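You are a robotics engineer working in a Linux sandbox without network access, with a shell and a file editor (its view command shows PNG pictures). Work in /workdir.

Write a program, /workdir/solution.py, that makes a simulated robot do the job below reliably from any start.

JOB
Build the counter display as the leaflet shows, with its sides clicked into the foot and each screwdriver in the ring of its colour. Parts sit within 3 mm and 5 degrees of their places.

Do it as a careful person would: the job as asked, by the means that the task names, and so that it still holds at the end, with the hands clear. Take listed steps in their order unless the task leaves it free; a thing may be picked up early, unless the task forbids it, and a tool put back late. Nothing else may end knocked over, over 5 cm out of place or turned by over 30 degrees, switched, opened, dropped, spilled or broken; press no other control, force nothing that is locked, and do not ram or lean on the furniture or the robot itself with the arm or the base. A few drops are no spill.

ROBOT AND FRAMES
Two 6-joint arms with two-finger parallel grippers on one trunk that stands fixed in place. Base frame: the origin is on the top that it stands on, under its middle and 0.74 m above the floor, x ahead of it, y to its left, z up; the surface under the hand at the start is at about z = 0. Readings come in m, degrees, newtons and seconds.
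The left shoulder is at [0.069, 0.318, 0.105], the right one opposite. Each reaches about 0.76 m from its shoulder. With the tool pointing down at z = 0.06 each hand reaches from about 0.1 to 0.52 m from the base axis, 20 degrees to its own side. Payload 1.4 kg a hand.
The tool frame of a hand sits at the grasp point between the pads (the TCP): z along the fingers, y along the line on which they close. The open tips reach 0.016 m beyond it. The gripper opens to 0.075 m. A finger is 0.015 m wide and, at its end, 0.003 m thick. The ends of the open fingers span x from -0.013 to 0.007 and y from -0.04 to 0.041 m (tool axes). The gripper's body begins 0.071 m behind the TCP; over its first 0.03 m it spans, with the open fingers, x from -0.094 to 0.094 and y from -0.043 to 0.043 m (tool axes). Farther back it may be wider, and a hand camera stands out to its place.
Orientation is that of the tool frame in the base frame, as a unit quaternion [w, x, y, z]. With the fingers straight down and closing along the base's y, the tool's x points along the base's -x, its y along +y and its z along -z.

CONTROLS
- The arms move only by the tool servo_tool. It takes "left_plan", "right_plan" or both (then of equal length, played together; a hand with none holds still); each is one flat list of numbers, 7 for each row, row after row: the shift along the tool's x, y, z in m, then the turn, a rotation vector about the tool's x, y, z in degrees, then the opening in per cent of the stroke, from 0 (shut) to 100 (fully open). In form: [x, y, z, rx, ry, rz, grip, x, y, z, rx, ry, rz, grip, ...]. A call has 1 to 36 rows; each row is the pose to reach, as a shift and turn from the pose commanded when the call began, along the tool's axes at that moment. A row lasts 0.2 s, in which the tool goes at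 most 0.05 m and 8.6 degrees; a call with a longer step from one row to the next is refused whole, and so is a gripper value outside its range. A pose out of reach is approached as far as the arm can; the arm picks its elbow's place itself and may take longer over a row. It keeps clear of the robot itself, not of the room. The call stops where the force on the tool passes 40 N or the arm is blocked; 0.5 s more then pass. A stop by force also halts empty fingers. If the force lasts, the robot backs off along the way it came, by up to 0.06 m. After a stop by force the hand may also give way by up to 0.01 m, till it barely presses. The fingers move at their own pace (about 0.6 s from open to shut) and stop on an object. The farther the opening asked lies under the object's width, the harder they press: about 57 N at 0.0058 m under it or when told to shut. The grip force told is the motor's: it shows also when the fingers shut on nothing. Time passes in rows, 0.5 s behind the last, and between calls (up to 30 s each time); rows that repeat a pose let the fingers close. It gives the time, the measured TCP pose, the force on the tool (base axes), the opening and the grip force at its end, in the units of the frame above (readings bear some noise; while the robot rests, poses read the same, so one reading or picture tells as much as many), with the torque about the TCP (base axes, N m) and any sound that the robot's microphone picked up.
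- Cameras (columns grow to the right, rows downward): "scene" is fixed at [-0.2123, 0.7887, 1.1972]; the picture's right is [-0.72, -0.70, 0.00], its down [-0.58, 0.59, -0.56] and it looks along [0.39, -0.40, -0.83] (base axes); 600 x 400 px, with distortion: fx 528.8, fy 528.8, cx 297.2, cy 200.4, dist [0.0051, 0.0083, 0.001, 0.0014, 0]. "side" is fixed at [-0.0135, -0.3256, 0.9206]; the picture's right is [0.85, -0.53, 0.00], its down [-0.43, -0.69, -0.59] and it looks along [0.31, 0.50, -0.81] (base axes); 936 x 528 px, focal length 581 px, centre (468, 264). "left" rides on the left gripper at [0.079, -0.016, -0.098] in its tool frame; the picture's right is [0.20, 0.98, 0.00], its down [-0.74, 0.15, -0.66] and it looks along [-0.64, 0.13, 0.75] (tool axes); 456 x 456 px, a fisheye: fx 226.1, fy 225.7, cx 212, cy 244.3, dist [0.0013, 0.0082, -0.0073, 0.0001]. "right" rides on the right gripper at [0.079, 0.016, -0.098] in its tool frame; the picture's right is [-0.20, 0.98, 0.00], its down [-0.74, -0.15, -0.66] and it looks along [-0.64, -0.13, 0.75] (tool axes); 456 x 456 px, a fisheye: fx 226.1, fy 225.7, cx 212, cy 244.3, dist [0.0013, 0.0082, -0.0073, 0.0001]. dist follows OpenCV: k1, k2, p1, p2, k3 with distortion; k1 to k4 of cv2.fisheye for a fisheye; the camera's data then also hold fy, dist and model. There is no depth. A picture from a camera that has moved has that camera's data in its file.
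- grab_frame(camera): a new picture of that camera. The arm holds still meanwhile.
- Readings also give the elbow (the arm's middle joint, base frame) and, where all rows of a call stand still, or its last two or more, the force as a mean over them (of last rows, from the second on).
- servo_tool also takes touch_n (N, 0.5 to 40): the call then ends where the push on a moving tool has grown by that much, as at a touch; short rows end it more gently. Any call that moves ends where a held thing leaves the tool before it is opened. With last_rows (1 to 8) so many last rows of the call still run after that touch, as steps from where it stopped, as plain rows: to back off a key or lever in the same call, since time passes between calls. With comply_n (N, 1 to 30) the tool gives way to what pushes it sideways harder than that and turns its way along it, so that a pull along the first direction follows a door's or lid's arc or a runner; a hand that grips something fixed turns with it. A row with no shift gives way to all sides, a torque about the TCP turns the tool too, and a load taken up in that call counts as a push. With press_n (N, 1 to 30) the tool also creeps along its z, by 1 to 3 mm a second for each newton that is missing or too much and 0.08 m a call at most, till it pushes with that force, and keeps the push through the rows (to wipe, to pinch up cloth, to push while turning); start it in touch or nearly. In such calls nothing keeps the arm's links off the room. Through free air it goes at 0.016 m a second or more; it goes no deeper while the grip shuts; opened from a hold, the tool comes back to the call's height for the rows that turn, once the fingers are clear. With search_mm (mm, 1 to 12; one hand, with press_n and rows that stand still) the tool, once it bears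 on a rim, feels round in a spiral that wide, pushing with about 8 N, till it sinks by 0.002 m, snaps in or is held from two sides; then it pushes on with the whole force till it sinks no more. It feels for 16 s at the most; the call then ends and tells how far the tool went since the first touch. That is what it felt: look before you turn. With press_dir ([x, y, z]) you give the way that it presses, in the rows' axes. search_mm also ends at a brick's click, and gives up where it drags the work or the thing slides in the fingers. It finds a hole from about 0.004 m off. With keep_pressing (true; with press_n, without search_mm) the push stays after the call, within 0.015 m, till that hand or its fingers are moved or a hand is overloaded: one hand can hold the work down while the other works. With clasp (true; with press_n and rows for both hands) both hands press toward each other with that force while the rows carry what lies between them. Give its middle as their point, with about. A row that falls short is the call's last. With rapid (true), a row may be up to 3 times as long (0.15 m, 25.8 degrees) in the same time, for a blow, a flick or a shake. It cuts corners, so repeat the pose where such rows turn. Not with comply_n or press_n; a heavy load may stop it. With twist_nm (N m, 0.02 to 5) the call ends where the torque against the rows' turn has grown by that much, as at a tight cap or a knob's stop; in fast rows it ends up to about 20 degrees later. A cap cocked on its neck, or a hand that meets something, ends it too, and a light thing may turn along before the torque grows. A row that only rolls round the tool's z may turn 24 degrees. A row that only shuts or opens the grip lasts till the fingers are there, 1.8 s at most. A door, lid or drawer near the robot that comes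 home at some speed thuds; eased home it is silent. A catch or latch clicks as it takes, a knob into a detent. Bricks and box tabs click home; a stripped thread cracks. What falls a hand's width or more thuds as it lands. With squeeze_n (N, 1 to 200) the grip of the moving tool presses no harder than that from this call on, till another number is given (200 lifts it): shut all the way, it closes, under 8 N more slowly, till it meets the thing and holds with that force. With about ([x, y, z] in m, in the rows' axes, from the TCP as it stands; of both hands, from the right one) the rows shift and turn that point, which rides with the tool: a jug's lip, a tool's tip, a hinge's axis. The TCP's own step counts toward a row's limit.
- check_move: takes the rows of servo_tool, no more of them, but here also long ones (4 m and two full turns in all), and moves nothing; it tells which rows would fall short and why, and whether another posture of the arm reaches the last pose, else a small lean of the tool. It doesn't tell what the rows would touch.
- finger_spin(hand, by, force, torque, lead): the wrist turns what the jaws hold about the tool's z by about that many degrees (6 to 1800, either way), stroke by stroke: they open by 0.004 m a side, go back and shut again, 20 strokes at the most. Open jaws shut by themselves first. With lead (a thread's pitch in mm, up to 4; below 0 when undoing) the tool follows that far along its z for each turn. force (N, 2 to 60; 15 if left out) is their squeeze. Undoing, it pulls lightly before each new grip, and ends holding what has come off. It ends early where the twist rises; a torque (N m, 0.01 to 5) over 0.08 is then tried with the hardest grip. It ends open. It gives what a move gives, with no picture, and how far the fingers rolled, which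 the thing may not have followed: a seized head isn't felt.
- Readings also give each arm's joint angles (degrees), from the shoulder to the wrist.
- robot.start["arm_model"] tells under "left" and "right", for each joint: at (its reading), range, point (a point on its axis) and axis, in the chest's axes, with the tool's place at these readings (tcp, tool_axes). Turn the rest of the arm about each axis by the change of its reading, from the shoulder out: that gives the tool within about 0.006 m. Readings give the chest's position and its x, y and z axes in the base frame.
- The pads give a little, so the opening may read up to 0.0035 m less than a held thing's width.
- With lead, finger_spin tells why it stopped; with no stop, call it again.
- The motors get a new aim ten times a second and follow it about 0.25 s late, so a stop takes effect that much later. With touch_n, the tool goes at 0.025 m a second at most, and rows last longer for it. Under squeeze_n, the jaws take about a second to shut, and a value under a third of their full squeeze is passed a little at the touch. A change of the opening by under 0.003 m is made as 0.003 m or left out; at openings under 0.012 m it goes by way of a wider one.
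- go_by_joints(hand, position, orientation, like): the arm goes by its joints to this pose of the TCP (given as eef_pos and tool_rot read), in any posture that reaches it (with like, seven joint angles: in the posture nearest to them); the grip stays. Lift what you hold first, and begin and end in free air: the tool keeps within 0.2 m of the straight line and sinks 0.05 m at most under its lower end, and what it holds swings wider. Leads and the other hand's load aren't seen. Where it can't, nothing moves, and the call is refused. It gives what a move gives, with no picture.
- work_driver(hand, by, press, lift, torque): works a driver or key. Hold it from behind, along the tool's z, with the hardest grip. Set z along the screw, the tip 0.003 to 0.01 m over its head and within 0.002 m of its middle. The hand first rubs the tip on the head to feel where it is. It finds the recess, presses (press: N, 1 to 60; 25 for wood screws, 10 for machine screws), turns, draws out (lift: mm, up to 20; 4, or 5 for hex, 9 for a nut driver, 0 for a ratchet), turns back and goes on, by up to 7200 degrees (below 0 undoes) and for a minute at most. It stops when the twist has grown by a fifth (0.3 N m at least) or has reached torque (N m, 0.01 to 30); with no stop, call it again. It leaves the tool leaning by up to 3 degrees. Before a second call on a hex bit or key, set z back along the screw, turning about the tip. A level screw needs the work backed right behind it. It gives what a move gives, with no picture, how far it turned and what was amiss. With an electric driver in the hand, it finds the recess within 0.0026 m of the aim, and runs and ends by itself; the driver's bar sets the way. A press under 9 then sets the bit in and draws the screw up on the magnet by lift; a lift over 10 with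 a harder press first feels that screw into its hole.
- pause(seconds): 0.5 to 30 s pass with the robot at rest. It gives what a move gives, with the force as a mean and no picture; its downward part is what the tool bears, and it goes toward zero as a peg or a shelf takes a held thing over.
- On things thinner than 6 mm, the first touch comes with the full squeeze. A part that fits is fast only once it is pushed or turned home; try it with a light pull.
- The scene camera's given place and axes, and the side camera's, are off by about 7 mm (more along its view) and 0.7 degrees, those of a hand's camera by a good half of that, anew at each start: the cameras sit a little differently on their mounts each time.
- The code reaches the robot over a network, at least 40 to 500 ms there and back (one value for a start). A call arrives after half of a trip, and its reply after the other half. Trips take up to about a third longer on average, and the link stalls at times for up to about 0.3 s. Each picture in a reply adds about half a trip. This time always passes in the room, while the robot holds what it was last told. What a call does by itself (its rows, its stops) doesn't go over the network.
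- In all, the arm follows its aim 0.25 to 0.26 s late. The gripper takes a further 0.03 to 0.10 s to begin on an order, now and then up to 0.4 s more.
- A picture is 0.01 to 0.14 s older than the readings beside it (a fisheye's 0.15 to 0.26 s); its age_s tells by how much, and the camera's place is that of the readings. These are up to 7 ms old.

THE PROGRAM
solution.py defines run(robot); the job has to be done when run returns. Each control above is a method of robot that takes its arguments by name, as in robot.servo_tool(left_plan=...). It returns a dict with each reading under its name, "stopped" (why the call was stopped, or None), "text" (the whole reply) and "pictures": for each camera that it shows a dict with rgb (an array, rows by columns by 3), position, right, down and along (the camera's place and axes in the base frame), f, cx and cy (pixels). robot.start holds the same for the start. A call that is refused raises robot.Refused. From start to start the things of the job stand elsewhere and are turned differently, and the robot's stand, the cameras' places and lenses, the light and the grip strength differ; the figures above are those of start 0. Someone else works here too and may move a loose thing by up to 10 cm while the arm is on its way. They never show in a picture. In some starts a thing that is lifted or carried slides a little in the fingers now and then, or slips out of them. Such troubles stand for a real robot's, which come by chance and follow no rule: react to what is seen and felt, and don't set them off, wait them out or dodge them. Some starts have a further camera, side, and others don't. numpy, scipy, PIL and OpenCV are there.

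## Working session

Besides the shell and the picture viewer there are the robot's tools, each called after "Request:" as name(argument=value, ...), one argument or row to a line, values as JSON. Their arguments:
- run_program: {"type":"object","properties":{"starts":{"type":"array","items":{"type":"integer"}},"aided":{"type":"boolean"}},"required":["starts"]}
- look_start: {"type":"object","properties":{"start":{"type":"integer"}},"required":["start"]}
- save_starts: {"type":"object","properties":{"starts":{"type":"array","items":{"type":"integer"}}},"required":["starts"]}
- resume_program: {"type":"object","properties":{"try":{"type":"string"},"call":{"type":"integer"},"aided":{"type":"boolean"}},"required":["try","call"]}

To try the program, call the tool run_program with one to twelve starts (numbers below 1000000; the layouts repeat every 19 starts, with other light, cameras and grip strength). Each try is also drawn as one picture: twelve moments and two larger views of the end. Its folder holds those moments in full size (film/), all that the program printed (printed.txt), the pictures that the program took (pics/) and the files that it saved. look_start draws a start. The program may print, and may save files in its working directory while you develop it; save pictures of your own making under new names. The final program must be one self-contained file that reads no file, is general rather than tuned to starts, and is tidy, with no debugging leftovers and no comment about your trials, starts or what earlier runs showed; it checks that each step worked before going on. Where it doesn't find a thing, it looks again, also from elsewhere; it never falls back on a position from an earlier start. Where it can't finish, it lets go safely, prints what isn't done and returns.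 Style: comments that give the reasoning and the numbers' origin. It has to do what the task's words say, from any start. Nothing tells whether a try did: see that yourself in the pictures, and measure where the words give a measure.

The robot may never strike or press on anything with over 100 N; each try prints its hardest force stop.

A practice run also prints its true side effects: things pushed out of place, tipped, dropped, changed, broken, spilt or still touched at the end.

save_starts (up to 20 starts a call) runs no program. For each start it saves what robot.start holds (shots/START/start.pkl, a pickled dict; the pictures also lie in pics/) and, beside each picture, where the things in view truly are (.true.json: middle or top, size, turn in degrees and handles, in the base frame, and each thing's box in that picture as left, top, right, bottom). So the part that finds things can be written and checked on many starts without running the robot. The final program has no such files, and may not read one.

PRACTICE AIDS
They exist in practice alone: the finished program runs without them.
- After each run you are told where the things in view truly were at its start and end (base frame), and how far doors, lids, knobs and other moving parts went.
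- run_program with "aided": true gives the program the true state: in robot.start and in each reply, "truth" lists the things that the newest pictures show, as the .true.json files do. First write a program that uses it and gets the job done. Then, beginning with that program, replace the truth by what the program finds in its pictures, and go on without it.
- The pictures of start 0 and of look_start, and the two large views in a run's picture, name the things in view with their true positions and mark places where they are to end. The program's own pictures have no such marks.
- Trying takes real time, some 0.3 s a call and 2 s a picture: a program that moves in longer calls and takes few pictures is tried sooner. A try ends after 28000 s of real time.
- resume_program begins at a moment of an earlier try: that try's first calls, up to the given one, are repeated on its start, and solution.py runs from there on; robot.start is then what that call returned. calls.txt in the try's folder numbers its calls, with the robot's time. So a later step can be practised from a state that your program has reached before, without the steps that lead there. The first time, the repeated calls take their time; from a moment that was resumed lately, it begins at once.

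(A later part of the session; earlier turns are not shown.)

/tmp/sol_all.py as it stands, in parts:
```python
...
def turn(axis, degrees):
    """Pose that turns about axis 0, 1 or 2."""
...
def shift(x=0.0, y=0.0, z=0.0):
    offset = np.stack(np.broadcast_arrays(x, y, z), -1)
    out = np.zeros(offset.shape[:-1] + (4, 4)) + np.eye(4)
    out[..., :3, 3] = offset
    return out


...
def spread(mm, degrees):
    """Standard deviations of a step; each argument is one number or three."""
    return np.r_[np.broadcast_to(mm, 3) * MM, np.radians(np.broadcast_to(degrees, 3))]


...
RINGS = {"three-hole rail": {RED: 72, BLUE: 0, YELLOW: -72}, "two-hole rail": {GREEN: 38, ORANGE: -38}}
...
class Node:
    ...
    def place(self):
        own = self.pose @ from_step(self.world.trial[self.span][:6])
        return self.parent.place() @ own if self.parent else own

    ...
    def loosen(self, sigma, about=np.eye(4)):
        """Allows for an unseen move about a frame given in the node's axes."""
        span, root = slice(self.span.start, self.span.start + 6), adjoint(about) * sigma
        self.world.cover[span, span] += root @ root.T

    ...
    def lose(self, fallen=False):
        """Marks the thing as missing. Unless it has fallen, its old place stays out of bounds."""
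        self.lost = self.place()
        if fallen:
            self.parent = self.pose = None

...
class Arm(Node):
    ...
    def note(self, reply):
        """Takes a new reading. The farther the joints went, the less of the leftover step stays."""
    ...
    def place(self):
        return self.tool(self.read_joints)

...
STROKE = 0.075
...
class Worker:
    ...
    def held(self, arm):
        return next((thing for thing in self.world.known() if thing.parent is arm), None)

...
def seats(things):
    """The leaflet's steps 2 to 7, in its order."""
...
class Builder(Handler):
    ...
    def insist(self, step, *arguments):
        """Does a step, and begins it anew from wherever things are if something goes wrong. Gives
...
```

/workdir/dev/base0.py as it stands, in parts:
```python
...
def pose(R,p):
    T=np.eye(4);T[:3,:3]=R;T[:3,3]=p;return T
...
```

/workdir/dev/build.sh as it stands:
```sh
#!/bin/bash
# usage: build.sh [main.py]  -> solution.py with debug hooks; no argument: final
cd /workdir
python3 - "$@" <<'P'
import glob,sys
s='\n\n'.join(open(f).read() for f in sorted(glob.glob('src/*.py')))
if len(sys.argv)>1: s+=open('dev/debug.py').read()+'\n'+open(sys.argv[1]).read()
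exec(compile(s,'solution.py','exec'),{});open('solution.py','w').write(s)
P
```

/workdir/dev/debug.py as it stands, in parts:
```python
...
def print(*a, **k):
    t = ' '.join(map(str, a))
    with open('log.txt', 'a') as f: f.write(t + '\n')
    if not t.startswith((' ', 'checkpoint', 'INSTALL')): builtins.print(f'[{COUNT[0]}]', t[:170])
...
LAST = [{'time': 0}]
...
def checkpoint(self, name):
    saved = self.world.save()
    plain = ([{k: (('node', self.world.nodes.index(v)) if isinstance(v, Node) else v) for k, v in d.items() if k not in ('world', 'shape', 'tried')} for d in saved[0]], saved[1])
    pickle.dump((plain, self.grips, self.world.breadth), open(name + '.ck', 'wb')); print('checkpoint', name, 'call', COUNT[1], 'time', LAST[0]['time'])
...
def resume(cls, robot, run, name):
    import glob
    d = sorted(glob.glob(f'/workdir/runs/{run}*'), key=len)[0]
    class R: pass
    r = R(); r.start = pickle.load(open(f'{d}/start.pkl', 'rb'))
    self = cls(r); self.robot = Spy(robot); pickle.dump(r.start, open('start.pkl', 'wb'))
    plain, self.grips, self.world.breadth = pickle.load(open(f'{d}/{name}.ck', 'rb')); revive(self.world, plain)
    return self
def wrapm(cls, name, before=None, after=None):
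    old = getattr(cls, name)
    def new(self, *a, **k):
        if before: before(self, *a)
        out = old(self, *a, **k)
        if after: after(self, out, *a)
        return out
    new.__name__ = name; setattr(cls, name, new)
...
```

```bash
cd /workdir; cat >> dev/debug.py <<'EOF'
NCK = [0]
def railck(tag):
    def f(s, o, t, *a):
        if t.name in RINGS:
            NCK[0] += 1; print(' RAIL', tag, 'over' if t.shape.overturned else 'up', getattr(t.parent, 'name', None), (t.place()[:3, 3] * 1e3).round() if t.pose is not None else None); checkpoint(s, f'{tag}{NCK[0]}')
    return f
for tag in ('search', 'take', 'show_rings', 'hand_over', 'lay_down'): wrapm(Handler, tag, None, railck(tag))
wrapm(Handler, 'search', lambda s, t: checkpoint(s, f'presearch{NCK[0]}'))
EOF
dev/build.sh dev/x0.py; cat runs/073_start217/printed.txt | head -20; grep -n "" runs/073_start217/calls.txt | sed -n 120,140p | cut -c1-150
```

```text
install: the left arm was stopped: stopped in row 6 (left hand): the held thing left the tool; the commanded pose is now the measured one
install: the three-hole rail is nowhere to be seen
install: the three-hole rail is nowhere to be seen
install: the three-hole rail is nowhere to be seen
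install: the three-hole rail is nowhere to be seen
install: the three-hole rail is nowhere to be seen
install: the three-hole rail is nowhere to be seen
install: the three-hole rail is nowhere to be seen
Not done: three-hole rail, two-hole rail, sign, yellow driver, blue driver, red driver, orange driver, green driver
120:120 302.0 s servo_tool
121:121 302.1 s grab_frame
122:122 307.8 s servo_tool
123:123 309.0 s servo_tool
124:124 310.3 s servo_tool
125:125 311.5 s servo_tool
126:126 311.6 s grab_frame
127:127 312.7 s grab_frame
128:128 319.2 s servo_tool
129:129 319.3 s grab_frame
130:130 323.7 s servo_tool
131:131 323.8 s grab_frame
132:132 327.2 s servo_tool
133:133 327.3 s grab_frame
134:134 331.7 s servo_tool
135:135 331.8 s grab_frame
136:136 339.2 s servo_tool
137:137 340.0 s servo_tool
138:138 340.2 s grab_frame
139:139 345.2 s servo_tool
140:140 351.1 s servo_tool
```

Request:
run_program(
  starts=[217],
)

```text
start 217: the program ran to its end; ended at 1304 s after 602 calls; force stops 0; side effects: none; picture: runs/074_start217/film.png
truly, at the start (base frame, m): display foot middle [0.324, 0.364, 0.013], turned -83.0 degrees; display sign middle [0.317, 0.031, 0.06], turned 9.0 degrees; green stubby screwdriver middle [0.227, 0.57, 0.013], turned -10.0 degrees; orange stubby screwdriver middle [0.234, 0.697, 0.013], turned 5.0 degrees; two-hole rail middle [0.092, 0.485, 0.007], turned -66.0 degrees; red screwdriver middle [0.387, 0.621, 0.013], turned 98.0 degrees; blue screwdriver middle [0.373, 0.704, 0.013], turned 93.0 degrees; yellow screwdriver middle [0.386, 0.554, 0.013], turned 95.0 degrees; three-hole rail middle [0.46, 0.356, 0.007], turned -84.0 degrees; stepped display side middle [0.256, 0.163, 0.101], turned -81.0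 degrees; stepped display side middle [0.266, 0.094, 0.101], turned -81.0 degrees; clear model cover middle [0.425, -0.17, 0.012], turned -90.0 degrees; wide bronze bush middle [0.27, -0.25, 0.005], turned -90.0 degrees; ratchet model base middle [0.325, -0.42, 0.037], turned -90.0 degrees; display leaflet middle [0.611, 0.328, 0.133], turned -92.0 degrees; toothed ratchet wheel middle [0.275, -0.16, 0.025], turned -90.0 degrees
truly, at the end (base frame, m): display foot middle [0.315, 0.357, 0.013], turned -86.0 degrees; display sign middle [0.365, 0.36, 0.216], turned -86.0 degrees; green stubby screwdriver middle [0.274, 0.392, 0.098], turned -110.0 degrees; orange stubby screwdriver middle [0.28, 0.316, 0.098], turned -127.0 degrees; two-hole rail middle [0.277, 0.354, 0.081], turned -86.0 degrees; red screwdriver middle [0.322, 0.429, 0.136], turned -104.0 degrees; blue screwdriver middle [0.326, 0.359, 0.136], turned -114.0 degrees; yellow screwdriver middle [0.331, 0.287, 0.136], turned -134.0 degrees; three-hole rail middle [0.327, 0.358, 0.129], turned -86.0 degrees; stepped display side middle [0.307, 0.467, 0.102], turned -86.0 degrees; stepped display side middle [0.323, 0.248, 0.102], turned -86.0 degrees; ratchet model base middle [0.325, -0.42, 0.037], turned -90.0 degrees; green model pawl middle [0.317, -0.623, 0.011], turned -82.0 degrees; wide bronze bush middle [0.27, -0.25, 0.005], turned -90.0 degrees; red model pawl middle [0.323, -0.733, 0.011], turned -98.0 degrees; toothed ratchet wheel middle [0.275, -0.16, 0.025], turned -90.0 degrees
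truly, parts that move: brown mailer right inner wall turns from 90 (shut) to 0 (open) degrees: -0 at the start, -0 to -0 on the way, -0 at the end
[217] The display is built.
```

```bash
cd /workdir; grep -v "^  look\|bear\|     in hand\|seen\|found\|drag" runs/074_start217/log.txt | cut -c1-130 | sed -n 15,80p
```

```text
   left [ 0.18 -0.09 -0.02  5.34  0.64 -1.86  0.    0.04  0.16  0.35  0.18  0.65] [23.17  3.97 -2.09 -0.09 -0.4   0.13]
   right [ 0.21  0.12 -0.48 -2.92  0.89  0.13  0.    0.09  0.03  0.27  0.71  0.62] [-14.67   0.36   4.09  -0.21  -0.64  -0.  ]
checkpoint front call 33 time 90.7
 OUTLOOK -0.01
 SLIDE [(259.0, 359.0, 9), (268.0, 356.0, 9), (268.0, 356.0, 1), (325.0, 368.0, 1)]
 FOOT MOVED
     foot [260.56 355.87] 4.9 w 0.015
     foot [317.19 362.37] 3.9 w 0.015
 SLID [316.9 362.5] 3.9974303904920223
 OUTLOOK 0.94
checkpoint foot call 65 time 148.5
INSTALL first side t 148.5 call 65
 OUTLOOK 0.94
checkpoint foot call 65 time 148.5
 PICK first side left at [ 3.  0. 88.] z [ 0.5   0.   -0.87] x [-0.87  0.   -0.5 ]
   clamp w 0.0084 [ 0.6  0.  -0.1  0.  -0.1  0. ]
checkpoint first_above call 83 time 204.0
   call 96 None snap F [-0.6, -0.6, 13.4] w 0.0084
checkpoint first_in call 97 time 229.1
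     confirm [0.  0.9 0.3] rot [ 0.2 -0.2 -0. ]
 DONE first side [ 0. -0.  0.] rot [0. 0. 0.]
checkpoint first call 101 time 232.5
INSTALL second side t 232.5 call 101
 PICK second side left at [ 3.  0. 88.] z [ 0.5   0.   -0.87] x [-0.87  0.   -0.5 ]
   clamp w 0.0084 [0.6 0.  0.2 0.  0.1 0. ]
checkpoint second_above call 118 time 285.6
   call 136 None snap F [-0.5, -1.5, 18.0] w 0.0084
checkpoint second_in call 137 time 319.5
     confirm [-0.2 -0.   0.7] rot [ 0.  -0.2  0. ]
 DONE second side [ 0. -0.  0.] rot [ 0. -0.  0.]
checkpoint second call 141 time 323.0
INSTALL three-hole rail t 323.0 call 141
 PICK three-hole rail left at [ 0. 75. 20.] z [-0.    0.5  -0.87] x [-0.    0.87  0.5 ]
   clamp w 0.0395 [-0.   0.  -1.2 -0.  -0.1 -0. ]
 RAIL take up left [459. 364.  23.]
checkpoint take1 call 160 time 362.7
checkpoint three_above call 163 time 381.7
checkpoint three_in call 175 time 398.4
     confirm [-0.3  0.1  1.4 -0.6  0.1  1.7] rot [0.1 0.5 0.1]
 DONE three-hole rail [ 0. -0.  0.  0.  0.  0.] rot [-0. -0. -0.]
checkpoint three call 179 time 401.5
INSTALL two-hole rail t 401.5 call 179
 PICK two-hole rail left at [  0. -15.  23.] z [-0.   -0.09 -1.  ] x [-0.   -1.    0.09]
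   clamp w 0.0392 [ 0.1  0.  -0.4 -0.  -0.   0. ]
 RAIL take up left [ 91. 494.  21.]
checkpoint take2 call 193 time 438.1
checkpoint two_above call 196 time 454.5
checkpoint two_in call 210 time 471.8
     confirm [-0.4 -0.1  0.7 -0.2 -0.1  0.2] rot [-0.1 -0.5 -0.1]
 DONE two-hole rail [-0. -0.  0. -0. -0.  0.] rot [0. 0. 0.]
checkpoint two call 215 time 476.7
INSTALL sign t 476.7 call 215
 PICK sign left at [  0. -10.  78.] z [ 0.   -0.34 -0.94] x [-0.    0.94 -0.34]
   clamp w 0.0042 [-0.5  0.  -0.1  0.   0.   0. ]
 MEET [-34.  -5.  68.  48.  26.  78.] at [  0. -90.  58.] z [0. 1. 0.] x [ 0.  0. -1.]
   clamp w 0.0042 [ 0.3  0.  -0.4 -0.  -0.2 -0. ]
checkpoint sign_above call 254 time 576.0
checkpoint sign_in call 307 time 644.8
     confirm [ 0.2 -0.6 -0.4  0.3 -0.6 -0.4] rot [ 0.  -0.2 -0. ]
 DONE sign [ 0.  -0.6  0.   0.  -0.6  0. ] rot [-0. -0. -0.]
checkpoint sign call 313 time 661.4
INSTALL yellow driver t 661.4 call 313
 PICK yellow driver left at [ 7.  0. 58.] z [-0.94  0.   -0.34] x [-0.34  0.    0.94]
   clamp w 0.028 [-0.6  0.  -0.8  0.  -0.1  0. ]
checkpoint yellow_above call 332 time 713.6
checkpoint yellow_in call 346 time 735.9
```

```bash
cd /workdir; ls -l --time-style=full-iso runs/074_start217/{start.pkl,front.ck,second.ck,green.ck,log.txt,film.png} | cut -c30-; ls -ld --time-style=full-iso runs/073_start2{14,15,24,25}/film.png | cut -c30-; sed -n 1,120p src/e_robot.py
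```

```text
101 1970-01-01 00:00:00.000000000 +0000 runs/074_start217/film.png
639 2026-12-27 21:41:27.348596138 +0000 runs/074_start217/front.ck
443 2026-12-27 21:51:54.749225164 +0000 runs/074_start217/green.ck
051 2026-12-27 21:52:05.906156967 +0000 runs/074_start217/log.txt
104 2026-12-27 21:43:42.281831496 +0000 runs/074_start217/second.ck
557 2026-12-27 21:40:47.977877295 +0000 runs/074_start217/start.pkl
469 1970-01-01 00:00:00.000000000 +0000 runs/073_start214/film.png
985 1970-01-01 00:00:00.000000000 +0000 runs/073_start215/film.png
049 1970-01-01 00:00:00.000000000 +0000 runs/073_start224/film.png
809 1970-01-01 00:00:00.000000000 +0000 runs/073_start225/film.png
# ---------------------------------------------------------------------------------------------
# Moving and looking
# ---------------------------------------------------------------------------------------------

STROKE = 0.075
# Degrees that each joint gives per N m, measured by pressing: its motor's spring and its flex.
GIVE = np.array([0.72, 0.77, 0.87, 6.0, 6.3, 6.3])
PARK = {"left": np.array([70.0, -35, 105, 55, 0, 0]), "right": np.array([-45.0, -35, 105, 55, 0, 0])}
TABLE = (np.array([0.0, -0.65]), np.array([0.62, 0.9]))   # the part of the table that the arms reach
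SURE = 1.35   # a mark from World.find that only the thing itself gets
# Postures that keep the hand over 0.24 m high. The second set is for what the first did not show.
SWEEPS = [{"left": [(10, -25, 95, 75, 0, 0), (-25, -15, 85, 80, -20, -45), (-60, -30, 100, 80, 15, 10),
                    (25, -5, 75, 80, 25, 50), (50, -40, 103, 82, -5, -10), (80, -30, 100, 80, -20, 20)],
           "right": [(5, -35, 100, 82, 0, 0), (35, -15, 85, 80, 20, 45), (65, -5, 75, 80, -20, -20)]},
          {"left": [(100, -10, 80, 80, 0, 60), (35, 5, 65, 80, 0, -60), (-10, -45, 104, 82, 0, 0),
                    (-45, 5, 65, 80, 0, 60), (-70, -10, 80, 80, 0, -60)],
           "right": [(-20, -10, 80, 80, 0, -50), (25, -40, 103, 82, 0, 0), (50, 10, 60, 80, 0, 60)]}]


class Worker:
    def __init__(self, robot):
        self.robot, self.world = robot, World(robot.start)
        self.things, self.arms = self.world.things, self.world.arms
        self.grips = dict.fromkeys(HANDS, 100.0)
        self.sounds = ""
        self.berth = 0.0   # more room for the robot's own parts, once it has refused a way past them
        for hand in HANDS:
            self.world.fit_fingers(self.world.picture(hand, robot.start["pictures"][hand]))
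        self.blank, self.orders = self.world.save(), itertools.cycle((1, -1))

    def play(self, arm, reads, grip=None, **options):
        """Sends poses, given as they would be read in free air. arm.aim is that pose for the present
        arm.command. Sag and friction set the two apart; that holds near by, and fades on a long way."""
        if grip is not None:
            self.grips[arm.name] = float(np.clip(100 * grip / STROKE, 0, 100))
        reads = np.array(reads)
        near = ramp(np.maximum.accumulate(stride(arm.aim, reads)), 0.35, 0.1)
        commands = reads @ between(np.eye(4), inverse(arm.aim) @ arm.command, near)
        for k in range(0, len(reads), 26):   # so few rows never turn by half a turn
            steps = to_step(inverse(arm.command) @ commands[k:k + 26])
            rows = np.c_[steps[:, :3], np.degrees(steps[:, 3:]), np.full(len(steps), self.grips[arm.name])]
            try:
                reply = self.robot.servo_tool(**{arm.name + "_plan": rows.ravel().tolist()}, **options)
            except self.robot.Refused as refusal:
                raise Trouble(f"a move was refused: {refusal}") from None
            self.sounds += str(reply.get("heard", ""))
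            for each in self.arms.values():
                each.note(reply)
            arm.aim, arm.command = reads[:k + 26][-1], commands[:k + 26][-1]
            # A row that falls short ends the call, and the command stays where the arm got to.
            short = "out of reach" in reply["text"] and stride(arm.aim, arm.read) > 0.008
            if reply["stopped"] or short:
                arm.aim = arm.command = arm.read
                self.berth += 0.01 * (short and "would meet" in reply["text"])
                raise Trouble(f"the {arm.name} arm was stopped: {reply['stopped'] or 'a pose is out of its reach'}")

    def glide(self, arm, reads, slack, onward=False):
        """A move through free air. It teaches how far the arm comes to rest off its command, and
        counts as held up where that changes by more than the slack and what friction explains. That
        grows with the way and the reach, unless the move only goes onward with the last one. Sag
        turns the hand by under 4 degrees; twice that is a joint at its stop."""
        way = stride(np.array([arm.aim, *reads[:-1]]), np.array(reads)).sum()
        self.play(arm, reads)
        short, reach = gap(arm.aim, arm.read)[0], np.linalg.norm((arm.read - arm.base)[:2, 3])
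        if short > slack + (0 if onward else min(0.6 * reach * way, 0.02)) or gap(arm.command, arm.read)[1] > 8:
            self.play(arm, self.line(arm, arm.read_joints))   # takes the push off
            arm.aim = arm.read
            raise HeldUp(f"the {arm.name} arm was held up {short / MM:.0f} mm from its aim")
        # Each rest scatters by about 0.8 mm, so a short move is believed only by half.
        arm.aim = between(arm.aim, arm.read, min(1.0, 0.5 + way / 0.04))

    def line(self, arm, joints, pace=0.012):
        """Readings on the straight way to a posture. The last is repeated, as the arm follows late."""
        goal = link_poses(arm.base, joints)[-1]
        count = int(stride(arm.aim, goal) / pace) + 1
        return [*between(arm.aim, goal, np.arange(1, count + 1) / count), goal, goal]

    def posture(self, arm, tool):
        joints, room = arm.solve(tool)
        if room < -1 or not np.allclose(arm.tool(joints), tool, atol=0.003):
            raise Trouble(f"out of the {arm.name} arm's reach")
        return joints

    def move(self, arm, tool, tolerance=0.003, pace=0.012):
        """Goes straight to a true pose, then works off what friction left over."""
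        for k in range(4):
            self.glide(arm, self.line(arm, self.posture(arm, tool), pace), max(2 * tolerance, 0.009), onward=k > 0)
            far, turned = gap(arm.place(), tool)
            if max(far, turned * 0.002) < tolerance:
                break

    def exert(self, arm, tool, wrench, pace):
        """Holds a true pose and exerts a force and a torque (about the base's origin). The joints
        are springs, so each is aimed beyond its place by its own share of the load; a plain aim
        along the force would tip the wrist."""
        joints = self.posture(arm, tool)
        self.play(arm, self.line(arm, joints + GIVE * (wrench @ joint_axes(*arm.truth(joints))), pace))

    def bear(self, arm, tool, force=0.0, pace=0.004):
        """Holds a true pose and bears down with a force."""
        down = np.array([0, 0, -force])
        self.exert(arm, tool, np.r_[down, np.cross(tool[:3, 3], down)], pace)

    def held(self, arm):
        return next((thing for thing in self.world.known() if thing.parent is arm), None)

    def space(self, arm, **options):
        thing = self.held(arm)
        return Space(self.world, arm, arm.width, thing and (thing, thing.pose), berth=self.berth, **options)

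    def travel(self, arm, joints):
        """Goes to a posture by a free way."""
        way, reads = self.space(arm).route(arm.read_joints, joints), self.line(arm, arm.read_joints)[:-3]
        for a, b in zip(way, way[1:]):
            poses = link_poses(arm.base, np.linspace(a, b, 20))[-1]
            far, turned = gap(poses[:-1], poses[1:])
            count = int(19 * max(far.max() / 0.036, turned.max() / 6.5) * np.pi / 2) + 1
            shares = (1 - np.cos(np.pi * np.arange(1, count + 1) / count)) / 2   # eases in and out
            reads += list(link_poses(arm.base, a + np.outer(shares, b - a))[-1])
        self.glide(arm, reads + reads[-1:] * 2, 0.01)
```

```bash
cd /workdir; sed -n 140,160p runs/073_start217/calls.txt; ls runs/073_start217/pics | sed -n '/^1[3-6]/p' | grep png | tr '\n' ' '; grep -n "def note" -A22 src/c_vision.py src/a_geometry.py; grep -n "def lose" -A14 src/*.py; grep -n "def turn_over" -A10 src/*.py
```

```text
140 351.1 s servo_tool
141 353.7 s servo_tool
142 353.8 s grab_frame
143 361.0 s servo_tool
144 361.1 s grab_frame
145 368.0 s servo_tool
146 369.6 s servo_tool
147 371.9 s servo_tool
148 372.0 s grab_frame
149 375.2 s servo_tool
150 379.9 s servo_tool
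151 380.0 s grab_frame
152 386.1 s servo_tool
153 391.9 s servo_tool
154 395.2 s servo_tool
155 395.3 s grab_frame
156 399.3 s servo_tool
157 399.4 s grab_frame
158 406.0 s servo_tool
159 409.9 s servo_tool
160 410.0 s grab_frame
132_left.png 133_right.png 141_left.png 143_left.png 145_left.png 150_left.png 156_scene.png 157_side.png 159_left.png 161_left.png 163_left.png 166_left.png 169_left.png src/c_vision.py:262:    def note(self, reply):
src/c_vision.py-263-        """Takes a new reading. The farther the joints went, the less of the leftover step stays."""
src/c_vision.py-264-        w, x, y, z = reply[self.name + "_tool_rot"]
src/c_vision.py-265-        self.read, self.width = shift(*reply[self.name + "_eef_pos"]), reply[self.name + "_width"]
src/c_vision.py-266-        self.read[:3, :3] = Rotation.from_quat([x, y, z, w]).as_matrix()
src/c_vision.py-267-        joints = solve_joints(self.base, self.read)[0]
src/c_vision.py-268-        if self.read_joints is not None:
src/c_vision.py-269-            self.slacken(np.exp(-np.linalg.norm(joints - self.read_joints) / 40))
src/c_vision.py-270-        self.read_joints = joints
src/c_vision.py-271-
src/c_vision.py-272-    def slacken(self, keep):
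src/c_vision.py-273-        own = slice(self.span.start, self.span.start + 6)
src/c_vision.py-274-        self.pose = from_step(keep * to_step(self.pose))
src/c_vision.py-275-        self.world.cover[own] *= keep
src/c_vision.py-276-        self.world.cover[:, own] *= keep
src/c_vision.py-277-        self.loosen(SLOP * np.sqrt(1 - keep ** 2))
src/c_vision.py-278-
src/c_vision.py-279-    def truth(self, read_joints):
src/c_vision.py-280-        """The base and joint angles that put a faultless arm's tool where this one's truly is."""
src/c_vision.py-281-        zero, sag, step = (self.errors + self.world.trial[self.span][6:]).reshape(3, 6)
src/c_vision.py-282-        return self.base @ from_step(step), read_joints + np.degrees(zero + sag * weight_torques(read_joints))
src/c_vision.py-283-
src/c_vision.py-284-    def tool(self, read_joints):
src/c_vision.py:219:    def lose(self, fallen=False):
src/c_vision.py-220-        """Marks the thing as missing. Unless it has fallen, its old place stays out of bounds."""
src/c_vision.py-221-        self.lost = self.place()
src/c_vision.py-222-        if fallen:
src/c_vision.py-223-            self.parent = self.pose = None
src/c_vision.py-224-
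src/c_vision.py-225-    def distance(self, points):
src/c_vision.py-226-        """How far each point lies from the thing's boxes."""
src/c_vision.py-227-        local = carry(inverse(self.place()), points)[..., None, :] - self.shape.boxes[:, 0]
src/c_vision.py-228-        return box_distance(local, self.shape.boxes[:, 1]).min(-1)
src/c_vision.py-229-
src/c_vision.py-230-    def pose_in(self, ancestor):
src/c_vision.py-231-        return np.eye(4) if self is ancestor else self.parent.pose_in(ancestor) @ self.pose
src/c_vision.py-232-
src/c_vision.py-233-    def root(self):
src/c_vision.py:203:    def turn_over(self, symmetry):
src/c_vision.py-204-        """Swaps the pose for one that looks the same."""
src/c_vision.py-205-        change = np.eye(len(self.world.trial))
src/c_vision.py-206-        change[self.span, self.span] = adjoint(inverse(symmetry))
src/c_vision.py-207-        self.pose, self.world.cover = self.pose @ symmetry, change @ self.world.cover @ change.T
src/c_vision.py-208-
src/c_vision.py-209-    def settle(self, stance, sigma):
src/c_vision.py-210-        """Takes it as measured that the thing rests in this stance: at that height and level."""
src/c_vision.py-211-        self.attach(None)
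src/c_vision.py-212-        world, frame = self.world, self.place() @ inverse(stance)
src/c_vision.py-213-        level = shift(*frame[:2, 3]) @ turn(2, heading(frame[:3, 0]))
```

```bash
cd /workdir; sed -n 108,128p runs/073_start217/calls.txt | tr '\n' ';'; cat > dev/x30.py <<'EOF'

def sync(self, reply):
    LAST[0] = reply
    for a in self.arms.values():
        a.note(reply); a.aim = a.command = a.read; self.grips[a.name] = min(100, 100 * a.width / STROKE) if not self.held(a) else 0
def run(robot):
    self = resume(Builder, robot, '074_start217', 'second')
    sync(self, robot.start)
    foot = self.things['foot']
    foot.pose = shift(0.324, 0.364) @ turn(2, 7) @ shift(z=foot.pose[2, 3]); foot.loosen(spread((3, 3, 0), (0, 0, 1)))
    for seat in self.seats[:2]: seat.done = True
    rail = self.things['three-hole rail']; rail.pose = shift(0.46, 0.36, 0.05); rail.lose(fallen=True)
    self.seats[2].arm = None
    print(self.insist(self.install, self.seats[2])); self.insist(self.put_down); self.insist(self.withdraw)
EOF
dev/build.sh dev/x30.py
```

```text
108 278.2 s servo_tool;109 279.4 s servo_tool;110 286.1 s servo_tool;111 288.5 s servo_tool;112 288.6 s grab_frame;113 292.1 s servo_tool;114 292.2 s grab_frame;115 295.0 s servo_tool;116 295.1 s grab_frame;117 297.3 s servo_tool;118 298.6 s servo_tool;119 300.6 s servo_tool;120 302.0 s servo_tool;121 302.1 s grab_frame;122 307.8 s servo_tool;123 309.0 s servo_tool;124 310.3 s servo_tool;125 311.5 s servo_tool;126 311.6 s grab_frame;127 312.7 s grab_frame;128 319.2 s servo_tool;
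```

Request:
resume_program(
  try="073_start217",
  call=125,
)

```text
start 217: the program ran to its end; ended at 778 s after 201 calls; force stops 0; side effects: none; picture: runs/075_start217/film.png
truly, at the start (base frame, m): display foot middle [0.324, 0.364, 0.013], turned -83.0 degrees; display sign middle [0.317, 0.031, 0.06], turned 9.0 degrees; green stubby screwdriver middle [0.227, 0.57, 0.013], turned -10.0 degrees; orange stubby screwdriver middle [0.234, 0.697, 0.013], turned 5.0 degrees; two-hole rail middle [0.092, 0.485, 0.007], turned -66.0 degrees; red screwdriver middle [0.387, 0.621, 0.013], turned 98.0 degrees; blue screwdriver middle [0.373, 0.704, 0.013], turned 93.0 degrees; yellow screwdriver middle [0.386, 0.554, 0.013], turned 95.0 degrees; three-hole rail middle [0.46, 0.356, 0.007], turned -84.0 degrees; stepped display side middle [0.256, 0.163, 0.101], turned -81.0 degrees; stepped display side middle [0.266, 0.094, 0.101], turned -81.0 degrees; clear model cover middle [0.425, -0.17, 0.012], turned -90.0 degrees; wide bronze bush middle [0.27, -0.25, 0.005], turned -90.0 degrees; ratchet model base middle [0.325, -0.42, 0.037], turned -90.0 degrees; display leaflet middle [0.611, 0.328, 0.133], turned -92.0 degrees; toothed ratchet wheel middle [0.275, -0.16, 0.025], turned -90.0 degrees
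truly, at the end (base frame, m): display foot middle [0.324, 0.364, 0.013], turned -83.0 degrees; display sign middle [0.317, 0.031, 0.06], turned 9.0 degrees; green stubby screwdriver middle [0.227, 0.57, 0.013], turned -10.0 degrees; orange stubby screwdriver middle [0.234, 0.697, 0.013], turned 5.0 degrees; two-hole rail middle [0.092, 0.485, 0.007], turned -66.0 degrees; red screwdriver middle [0.387, 0.621, 0.013], turned 98.0 degrees; blue screwdriver middle [0.373, 0.704, 0.013], turned 93.0 degrees; yellow screwdriver middle [0.386, 0.554, 0.013], turned 95.0 degrees; three-hole rail middle [0.336, 0.365, 0.129], turned -83.0 degrees; stepped display side middle [0.31, 0.473, 0.102], turned -83.0 degrees; stepped display side middle [0.338, 0.255, 0.102], turned -82.0 degrees; ratchet model base middle [0.325, -0.42, 0.037], turned -90.0 degrees; green model pawl middle [0.317, -0.623, 0.011], turned -82.0 degrees; wide bronze bush middle [0.27, -0.25, 0.005], turned -90.0 degrees; red model pawl middle [0.323, -0.733, 0.011], turned -98.0 degrees; toothed ratchet wheel middle [0.275, -0.16, 0.025], turned -90.0 degrees
[53] install: found no hold that brings the three-hole rail to its place
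[63] True
```

```bash
cd /workdir; d=$(ls -d runs/075*); echo $d; grep -v "bear\|seen\|drag" $d/log.txt | cut -c1-170 | head -120
```

```text
runs/075_start217
INSTALL three-hole rail t 311.5 call 0
checkpoint presearch0 call 0 time 311.5
 SEARCH three-hole rail
  look 1 scene c1 t312 [-3.7  2.9  4.5  0.2  0.2 -0.2] leaflet:0.38/46 foot:0.62/89 rest:0.96/15 sign:0.72/23 first:0.91/96 second:0.83/89 two:0.90/119 yellow:0.97/44 blu
  look 2 side c2 t312 [-0.   2.4 -2.2  0.1 -0.  -0. ] foot:0.55/61 rest:0.98/30 leaflet:0.66/44 sign:0.75/29 first:0.99/69 second:0.87/57 two:0.92/110 yellow:0.99/50 blue
  look 3 left c5 t320 [-1.2 -0.   0.4 -0.1 -0.1  0. ] foot:0.65/141 rest:0.98/40 leaflet:0.57/51 sign:1.00/14 first:0.98/148 second:0.80/156 yellow:0.88/19 blue:0.95/44 r
  look 4 left c7 t324 [-0.8  0.  -0.2 -0.  -0.   0. ] foot:0.71/129 rest:0.98/32 leaflet:0.57/54 sign:0.98/25 first:0.91/125 second:0.93/143 two:0.77/12 yellow:0.85/14 bl
  look 5 left c9 t328 [ 0.6 -0.7 -1.4 -0.6 -0.2 -0.4] foot:0.75/119 rest:0.96/66 leaflet:0.82/41 sign:0.64/50 first:0.89/130 second:0.80/119 two:0.93/18 yellow:0.93/20 bl
  look 6 left c11 t332 [ 0.   0.9  0.3  0.1 -0.1 -0.1] foot:0.56/50 rest:0.82/13 leaflet:0.52/61 sign:0.79/33 first:0.93/110 second:0.93/139 yellow:0.96/33 red:0.94/14
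  look 7 left c14 t340 [-0.8  0.3 -0.2 -0.2  0.1 -0. ] foot:0.93/61 leaflet:0.62/34 first:0.98/105 two:0.91/143 yellow:0.90/45 blue:0.91/32 red:0.92/51 orange:0.83/18 gre
  look 8 right c18 t353 [ 1.   0.7 -0.7 -0.  -0.2 -0.1] red:0.41/7 foot:0.61/69 rest:0.70/99 leaflet:0.73/29 sign:0.69/89 first:0.59/44 second:0.78/97 two:0.97/18 yellow:
  look 9 right c20 t361 [ 1.1 -2.5  0.4 -0.2  0.3 -0.1] foot:0.62/94 rest:0.84/76 leaflet:0.86/48 sign:1.00/43 first:0.73/97 second:0.91/115 yellow:0.48/13 blue:0.68/17 r
  look 10 left c24 t372 [ 1.9  0.4 -2.1 -0.2  0.2  0.3] foot:0.75/77 leaflet:0.71/24 first:0.94/138 two:0.91/158 yellow:0.89/18 blue:0.81/39 red:0.79/38 orange:0.94/14 gr
  look 11 right c27 t380 [-0.2  1.  -1.9 -0.4 -0.   0.4] foot:0.66/56 rest:0.88/75 leaflet:0.58/16 sign:0.76/75 first:0.81/67 second:0.73/82 yellow:0.53/7 blue:0.50/8
  look 12 left c31 t394 [-0.7 -0.5 -0.8  0.  -0.1 -0.5] foot:0.45/43 rest:0.95/94 leaflet:0.93/22 sign:0.72/88 second:0.99/45
  look 13 left c34 t404 [-0.1 -0.9 -1.4  0.3 -0.3 -0.4] foot:0.64/31 leaflet:1.00/7 first:0.98/23 two:0.93/142 yellow:0.68/30 blue:0.79/27 red:0.74/27 orange:0.81/24 gree
  look 14 left c37 t415 [ 0.5  1.6 -0.   0.1 -0.1 -0.1] rest:0.96/46 leaflet:0.98/29 sign:0.97/94
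  look 15 right c41 t429 [ 1.5  0.1  0.8  0.1 -0.2 -0.1] foot:0.77/13 rest:0.85/36 leaflet:0.58/31 sign:0.91/41 second:1.00/17
  look 16 left c44 t437 [ 0.9 -0.4 -0.8  0.2  0.1  0.3] foot:0.77/13 first:0.91/10 two:0.94/155 yellow:0.91/17 blue:0.76/36 red:0.77/29 orange:0.84/17 green:1.00/22
  look 17 right c47 t445 [-1.1  0.5  0.5 -0.1  0.3 -0.2] rest:0.61/29 leaflet:0.67/27 sign:0.87/39
  look 18 right c49 t449 [ 0.1 -0.2  0.3 -0.3  0.3  0. ] rest:0.90/16 leaflet:0.79/25 sign:0.85/22
  look 19 scene c50 t449 [-0.2 -0.4  0.  -0.   0.  -0. ] leaflet:0.45/59 foot:0.70/81 rest:0.95/14 sign:0.73/25 first:0.92/96 second:0.90/30 two:0.91/119 yellow:0.98/44 b
     found three 1.62 [481. 383.   0.]
  look 20 side c51 t449 [-0.5  0.4  0.2  0.   0.  -0. ] foot:0.56/61 rest:0.93/22 leaflet:0.77/50 sign:0.76/36 first:0.95/69 second:0.97/62 three:0.96/58 two:0.92/110 yel
     found three 1.78 [483. 382.  -0.]
  look 21 left c54 t462 [-0.2 -0.3  0.4 -0.2  0.2 -0.1] foot:0.68/140 rest:0.98/39 leaflet:0.68/45 sign:1.00/11 first:0.97/148 second:0.80/157 three:0.99/108 yellow:0.92/
 RAIL search over None [483. 382.  -0.]
checkpoint search1 call 54 time 461.5
 PICK three-hole rail left at [  0. -75.  20.] z [ 0.   -0.64 -0.77] x [-0.    0.77 -0.64]
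  look 22 left c57 t470 [-1.   2.3  0.9 -0.   0.  -0.5] foot:0.80/95 leaflet:0.52/22 first:0.82/70 three:1.00/96 two:0.82/60 yellow:0.86/54 blue:0.71/34 red:0.86/46
  look 23 left c59 t473 [-0.1  0.8 -1.5  0.1 -0.1 -0.1] leaflet:0.00/15 foot:0.61/71 first:0.83/64 three:0.99/91 two:0.62/12 yellow:0.87/43 blue:0.76/36 red:0.74/42
  look 24 left c61 t476 [-0.6  0.3 -0.4 -0.   0.1  0.1] foot:0.36/43 leaflet:0.00/13 two:0.00/10 first:0.87/92 three:0.95/66 yellow:0.85/48 blue:0.76/36 red:0.73/41
   clamp w 0.0395 [-1.5  0.  -1.3  0.   0.1 -0. ]
  look 25 left c69 t487 [-0.6 -0.8  0.3 -0.1  0.1 -0.2] two:0.44/13 foot:0.64/65 leaflet:0.48/29 first:0.85/89 three:0.99/60 yellow:0.84/30 blue:0.90/30 red:0.58/10 orang
     in hand w 0.0395 [-2.8  0.1 -1.2 -0.1  0.  -0.7]
 RAIL take over left [480. 383.  27.]
checkpoint take2 call 69 time 487.0
 MEET [-23.  12.  62.  30.  55. -42.] at [ 0.  0. -6.] z [-0.   -0.34  0.94] x [0.   0.94 0.34]
  look 26 left c72 t499 [-0. -0.  0. -0.  0. -0.] leaflet:0.26/12 three:0.98/59
     in hand w 0.0395 [-2.1  0.1 -1.3 -0.3  0.2 -0.6]
  look 27 right c75 t509 [-1.9  0.3 -1.5 -0.5 -0.1 -0.2] leaflet:0.09/28 three:0.88/109
 RAIL show_rings up left [351.  39. 384.]
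checkpoint show_rings3 call 75 time 508.9
 MEET [-34. -28. 103.  10.  10. -57.] at [  0. -15.  20.] z [ 0.    0.5  -0.87] x [-0.   -0.87 -0.5 ]
  look 28 left c79 t523 [-0. -0.  0. -0.  0. -0.] leaflet:0.30/28 three:0.97/60
     in hand w 0.0395 [ 129.    -1.5  -78.4   -0.8 -179.9    0.5]
  look 29 left c83 t535 [ 0.2 -0.9 -1.6  0.2  0.8 -0.2] leaflet:0.76/26 three:0.98/59
  look 30 right c84 t535 [-0.6  1.  -0.4  0.  -0.3 -0.1] leaflet:0.61/30 sign:0.67/13 first:0.81/30 second:0.79/52 three:0.88/226
     in hand w 0.0395 [128.7  -0.6 -76.4   0.2 179.3  -0. ]
  look 31 right c85 t535 [ 0.1 -0.  -0.   0.   0.  -0. ] leaflet:0.63/30 sign:0.75/13 first:0.83/30 second:0.77/52 three:0.86/226
  look 32 right c87 t539 [-0.5 -0.1 -0.1  0.   0.   0. ] leaflet:0.68/27 first:0.86/23 second:0.85/35 three:0.85/235
  look 33 right c89 t541 [ 0.1 -0.1  0.1  0.1 -0.   0. ] leaflet:0.69/25 first:0.77/14 second:0.86/27 three:0.82/201
   clamp w 0.0395 [ 0.5  0.  -0.6 -0.  -0.   0. ]
  look 34 right c95 t549 [-0.1 -0.1 -0.   0.1 -0.1  0. ] leaflet:0.65/29 first:0.75/13 second:0.86/26 three:0.86/189
     in hand w 0.0395 [-0.3 -0.3 -0.6 -0.3  0.   0.2]
 RAIL hand_over up right [263.  52. 392.]
checkpoint hand_over4 call 97 time 557.6
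 MEET [ 62. -20.  93.  40.  37. -53.] at [  0. 105.  20.] z [ 0.   -0.64 -0.77] x [-0.    0.77 -0.64]
  look 35 right c100 t570 [ 1.  -1.6  1.5 -0.3  0.1 -0. ] foot:0.54/63 rest:0.89/37 leaflet:0.82/43 sign:0.72/53 first:0.81/67 second:0.79/92 three:0.86/184 two:0.83/32 y
     in hand w 0.0395 [-0.2 -0.2 -0.8 -0.2 -0.1  0.1]
  look 36 right c104 t582 [ 0.1 -0.4  0.1 -0.   0.   0. ] foot:0.63/63 rest:0.75/37 leaflet:0.80/43 sign:0.77/53 first:0.70/67 second:0.80/92 three:0.88/189 two:0.82/37 y
  look 37 left c105 t582 [ 0.7 -0.1  1.2  0.  -0.1 -0.1] sign:0.63/39 three:0.90/148
     in hand w 0.0395 [-2.3 -0.2  0.2  0.2 -0.1 -0.1]
  look 38 left c106 t582 [ 0.2 -0.1  0.1 -0.  -0.  -0. ] sign:0.62/39 three:0.89/148
  look 39 left c108 t587 [ 0.   0.3  0.6 -0.1 -0.   0. ] three:0.94/120
  look 40 left c110 t589 [ 0.4 -0.4 -0.   0.   0.  -0. ] three:0.96/84
   clamp w 0.0392 [ 0.1  0.  -0.7  0.  -0.1 -0. ]
  look 41 left c116 t597 [-0. -0. -0. -0.  0. -0.] three:0.94/83
     in hand w 0.0392 [ 1.  -0.  -0.9  0.1 -0.   0.1]
 RAIL hand_over up left [322. -63. 383.]
checkpoint hand_over5 call 118 time 606.2
 LAY three-hole rail [0.16 0.63 0.  ]
  look 42 left c122 t620 [ 0.1 -1.9 -1.  -0.1 -0.3  0.1] foot:0.65/26 first:0.78/36 three:0.94/84 two:0.96/187 blue:0.77/34 red:0.78/22 orange:0.48/7 green:0.79/22
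     in hand w 0.0392 [ 0.9 -0.  -0.8 -0.  -0.2  0.3]
  look 43 left c127 t628 [-0.4 -0.9  0.6 -0.2  0.2 -0. ] foot:0.57/28 first:0.85/40 three:0.96/117 two:0.92/169 blue:0.72/27 red:0.82/16 green:0.80/15
 RAIL lay_down up None [156. 629.   0.]
checkpoint lay_down6 call 127 time 627.9
 PICK three-hole rail left at [ 0. 15. 19.] z [ 0. -0. -1.] x [-0.  1. -0.]
  look 44 left c130 t634 [-1.1  0.  -0.3  0.4  0.  -0.1] three:0.95/256 two:0.95/205 yellow:1.00/9 blue:0.74/45 red:0.95/30 orange:0.67/28 green:0.83/71
  look 45 left c132 t637 [-0.5 -0.4 -0.3  0.1  0.2 -0.2] three:0.96/263 two:0.96/188 blue:0.67/33 red:0.82/17 orange:0.85/18 green:0.72/70
  look 46 left c134 t640 [-0.2 -0.4 -0.2  0.1  0.  -0.1] three:0.97/228 two:0.98/172 blue:0.87/26 orange:0.69/15 green:0.76/68
   clamp w 0.0395 [ 0.1  0.  -0.9 -0.  -0.1  0. ]
  look 47 left c139 t646 [-0.7  0.   0.4  0.  -0.   0.1] three:0.96/212 two:0.95/184 blue:0.70/33 red:0.81/16 orange:0.81/23 green:0.76/70
     in hand w 0.0395 [ 0.4 -0.  -0.9  0.1  0.1 -0. ]
 RAIL take up left [157. 629.  26.]
checkpoint take7 call 139 time 646.3
 LAY three-hole rail [0.14 0.56 0.  ]
  look 48 left c141 t650 [ 1.2 -1.3  0.4 -0.2  0.3  0.2] foot:0.92/13 three:0.96/212 two:0.90/221 orange:0.93/28 green:0.83/67
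     in hand w 0.0395 [ 0.4  0.  -0.9  0.   0.  -0. ]
  look 49 left c146 t658 [-0.  -0.6  0.1 -0.  -0.1 -0. ] foot:1.00/16 three:0.96/263 two:0.93/204 orange:0.96/28 green:0.85/67
 RAIL lay_down up None [146. 556.   0.]
checkpoint lay_down8 call 146 time 657.6
 PICK three-hole rail left at [ 0. 75. 20.] z [-0.    0.5  -0.87] x [-0.    0.87  0.5 ]
  look 50 left c149 t664 [-0.8 -0.3 -0.1  0.2  0.1  0.2] rest:0.17/6 blue:0.40/15 foot:0.58/125 first:0.88/71 three:0.96/210 two:0.96/153 yellow:0.97/45 red:0.93/30 orang
  look 51 left c152 t669 [ 0.4  0.2  0.6 -0.   0.  -0.3] foot:0.46/113 first:0.83/59 three:0.99/170 two:0.96/149 yellow:0.92/32 red:1.00/6 orange:0.81/11 green:0.92/28
  look 52 left c154 t671 [ 0.1 -0.4 -0.   0.1  0.   0. ] foot:0.53/106 first:0.88/43 three:1.00/134 two:0.96/138 yellow:0.88/23 green:1.00/13
   clamp w 0.0395 [ 0.1  0.  -0.8 -0.  -0.  -0. ]
  look 53 left c160 t679 [-0.1 -0.2  0.   0.1  0.1  0.2] foot:0.48/116 first:0.84/53 three:0.98/102 two:0.97/149 yellow:0.92/35 red:0.78/11 green:0.86/24
     in hand w 0.0395 [-0.7 -0.  -0.5  0.4  0.4  0. ]
 RAIL take up left [147. 558.  21.]
checkpoint take9 call 160 time 679.2
install: found no hold that brings the three-hole rail to its place
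INSTALL three-hole rail t 684.5 call 163
checkpoint three_above call 168 time 714.1
  look 54 left c169 t714 [ 0.5 -0.3  0.2 -0.3 -0.1 -0.2] foot:0.90/19 leaflet:0.57/28 first:0.82/62 three:0.96/106 two:0.95/175 yellow:0.94/61 blue:0.98/63 red:0.96/64 or
  look 55 right c170 t714 [-0.3 -2.2  0.2 -0.5  0.1 -0.1] yellow:0.44/8 foot:0.67/117 rest:1.00/16 leaflet:0.91/11 first:0.85/96 second:0.88/97 three:0.91/87 two:0.95/57 
     in hand w 0.0395 [-1.2  0.2 -0.   1.3 -0.1 -0. ]
  look 56 left c173 t720 [-0.   0.3  0.6 -0.2 -0.1  0.1] foot:0.73/36 leaflet:0.45/27 first:0.87/78 three:0.98/105 two:0.95/153 yellow:0.97/81 blue:0.77/71 red:0.96/75 or
  look 57 right c174 t720 [-0.  -0.1 -0.   0.   0.  -0. ] foot:0.66/117 rest:1.00/16 leaflet:0.86/7 first:0.82/71 second:0.84/98 three:0.86/124 two:0.95/47 yellow:0.48/8 
     in hand w 0.0395 [-1.6  0.2 -0.4  1.   1.5  0.2]
  look 58 left c180 t729 [-0.9 -0.6 -0.7 -0.2  0.2  0.1] leaflet:0.44/25 foot:0.68/41 first:0.84/84 three:1.00/105 two:0.95/147 yellow:0.96/84 blue:0.80/73 red:0.97/77 or
  look 59 right c181 t729 [-0.  -0.2 -0.   0.   0.1  0. ] yellow:0.35/8 red:0.43/11 foot:0.65/118 rest:1.00/16 leaflet:1.00/7 first:0.83/66 second:0.89/96 three:0.86/123 
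     in hand w 0.0395 [-2.1  0.2 -0.   1.   1.5  0.2]
checkpoint three_in call 182 time 732.8
  look 60 left c185 t736 [ 0.4 -0.7  0.2  0.1 -0.1 -0.1] foot:0.92/56 leaflet:0.46/26 first:0.89/84 three:0.96/171 two:0.96/149 yellow:0.97/79 blue:0.81/70 red:0.97/74 or
  look 61 right c186 t736 [ 0. -0. -0.  0.  0. -0.] leaflet:0.21/8 yellow:0.38/8 foot:0.62/118 rest:0.95/16 first:0.79/62 second:0.86/101 three:0.77/159 two:0.96/47 blue:
     confirm [0.1 0.1 0.8 0.1 0.1 2.2] rot [ 0.4 -0.1 -0. ]
 PRESS 6
  look 62 left c196 t755 [ 0.2 -0.2  0.9 -0.2  0.1 -0.1] foot:0.95/57 leaflet:0.82/30 first:0.92/128 second:1.00/9 three:0.93/193 two:0.92/135 yellow:0.66/34 blue:0.74/65
  look 63 right c197 t755 [ 0.1  0.1 -0.1  0.   0.   0. ] yellow:0.41/8 foot:0.65/118 rest:1.00/16 leaflet:0.58/8 first:0.80/104 second:0.86/100 three:0.82/177 two:0.96/4
```

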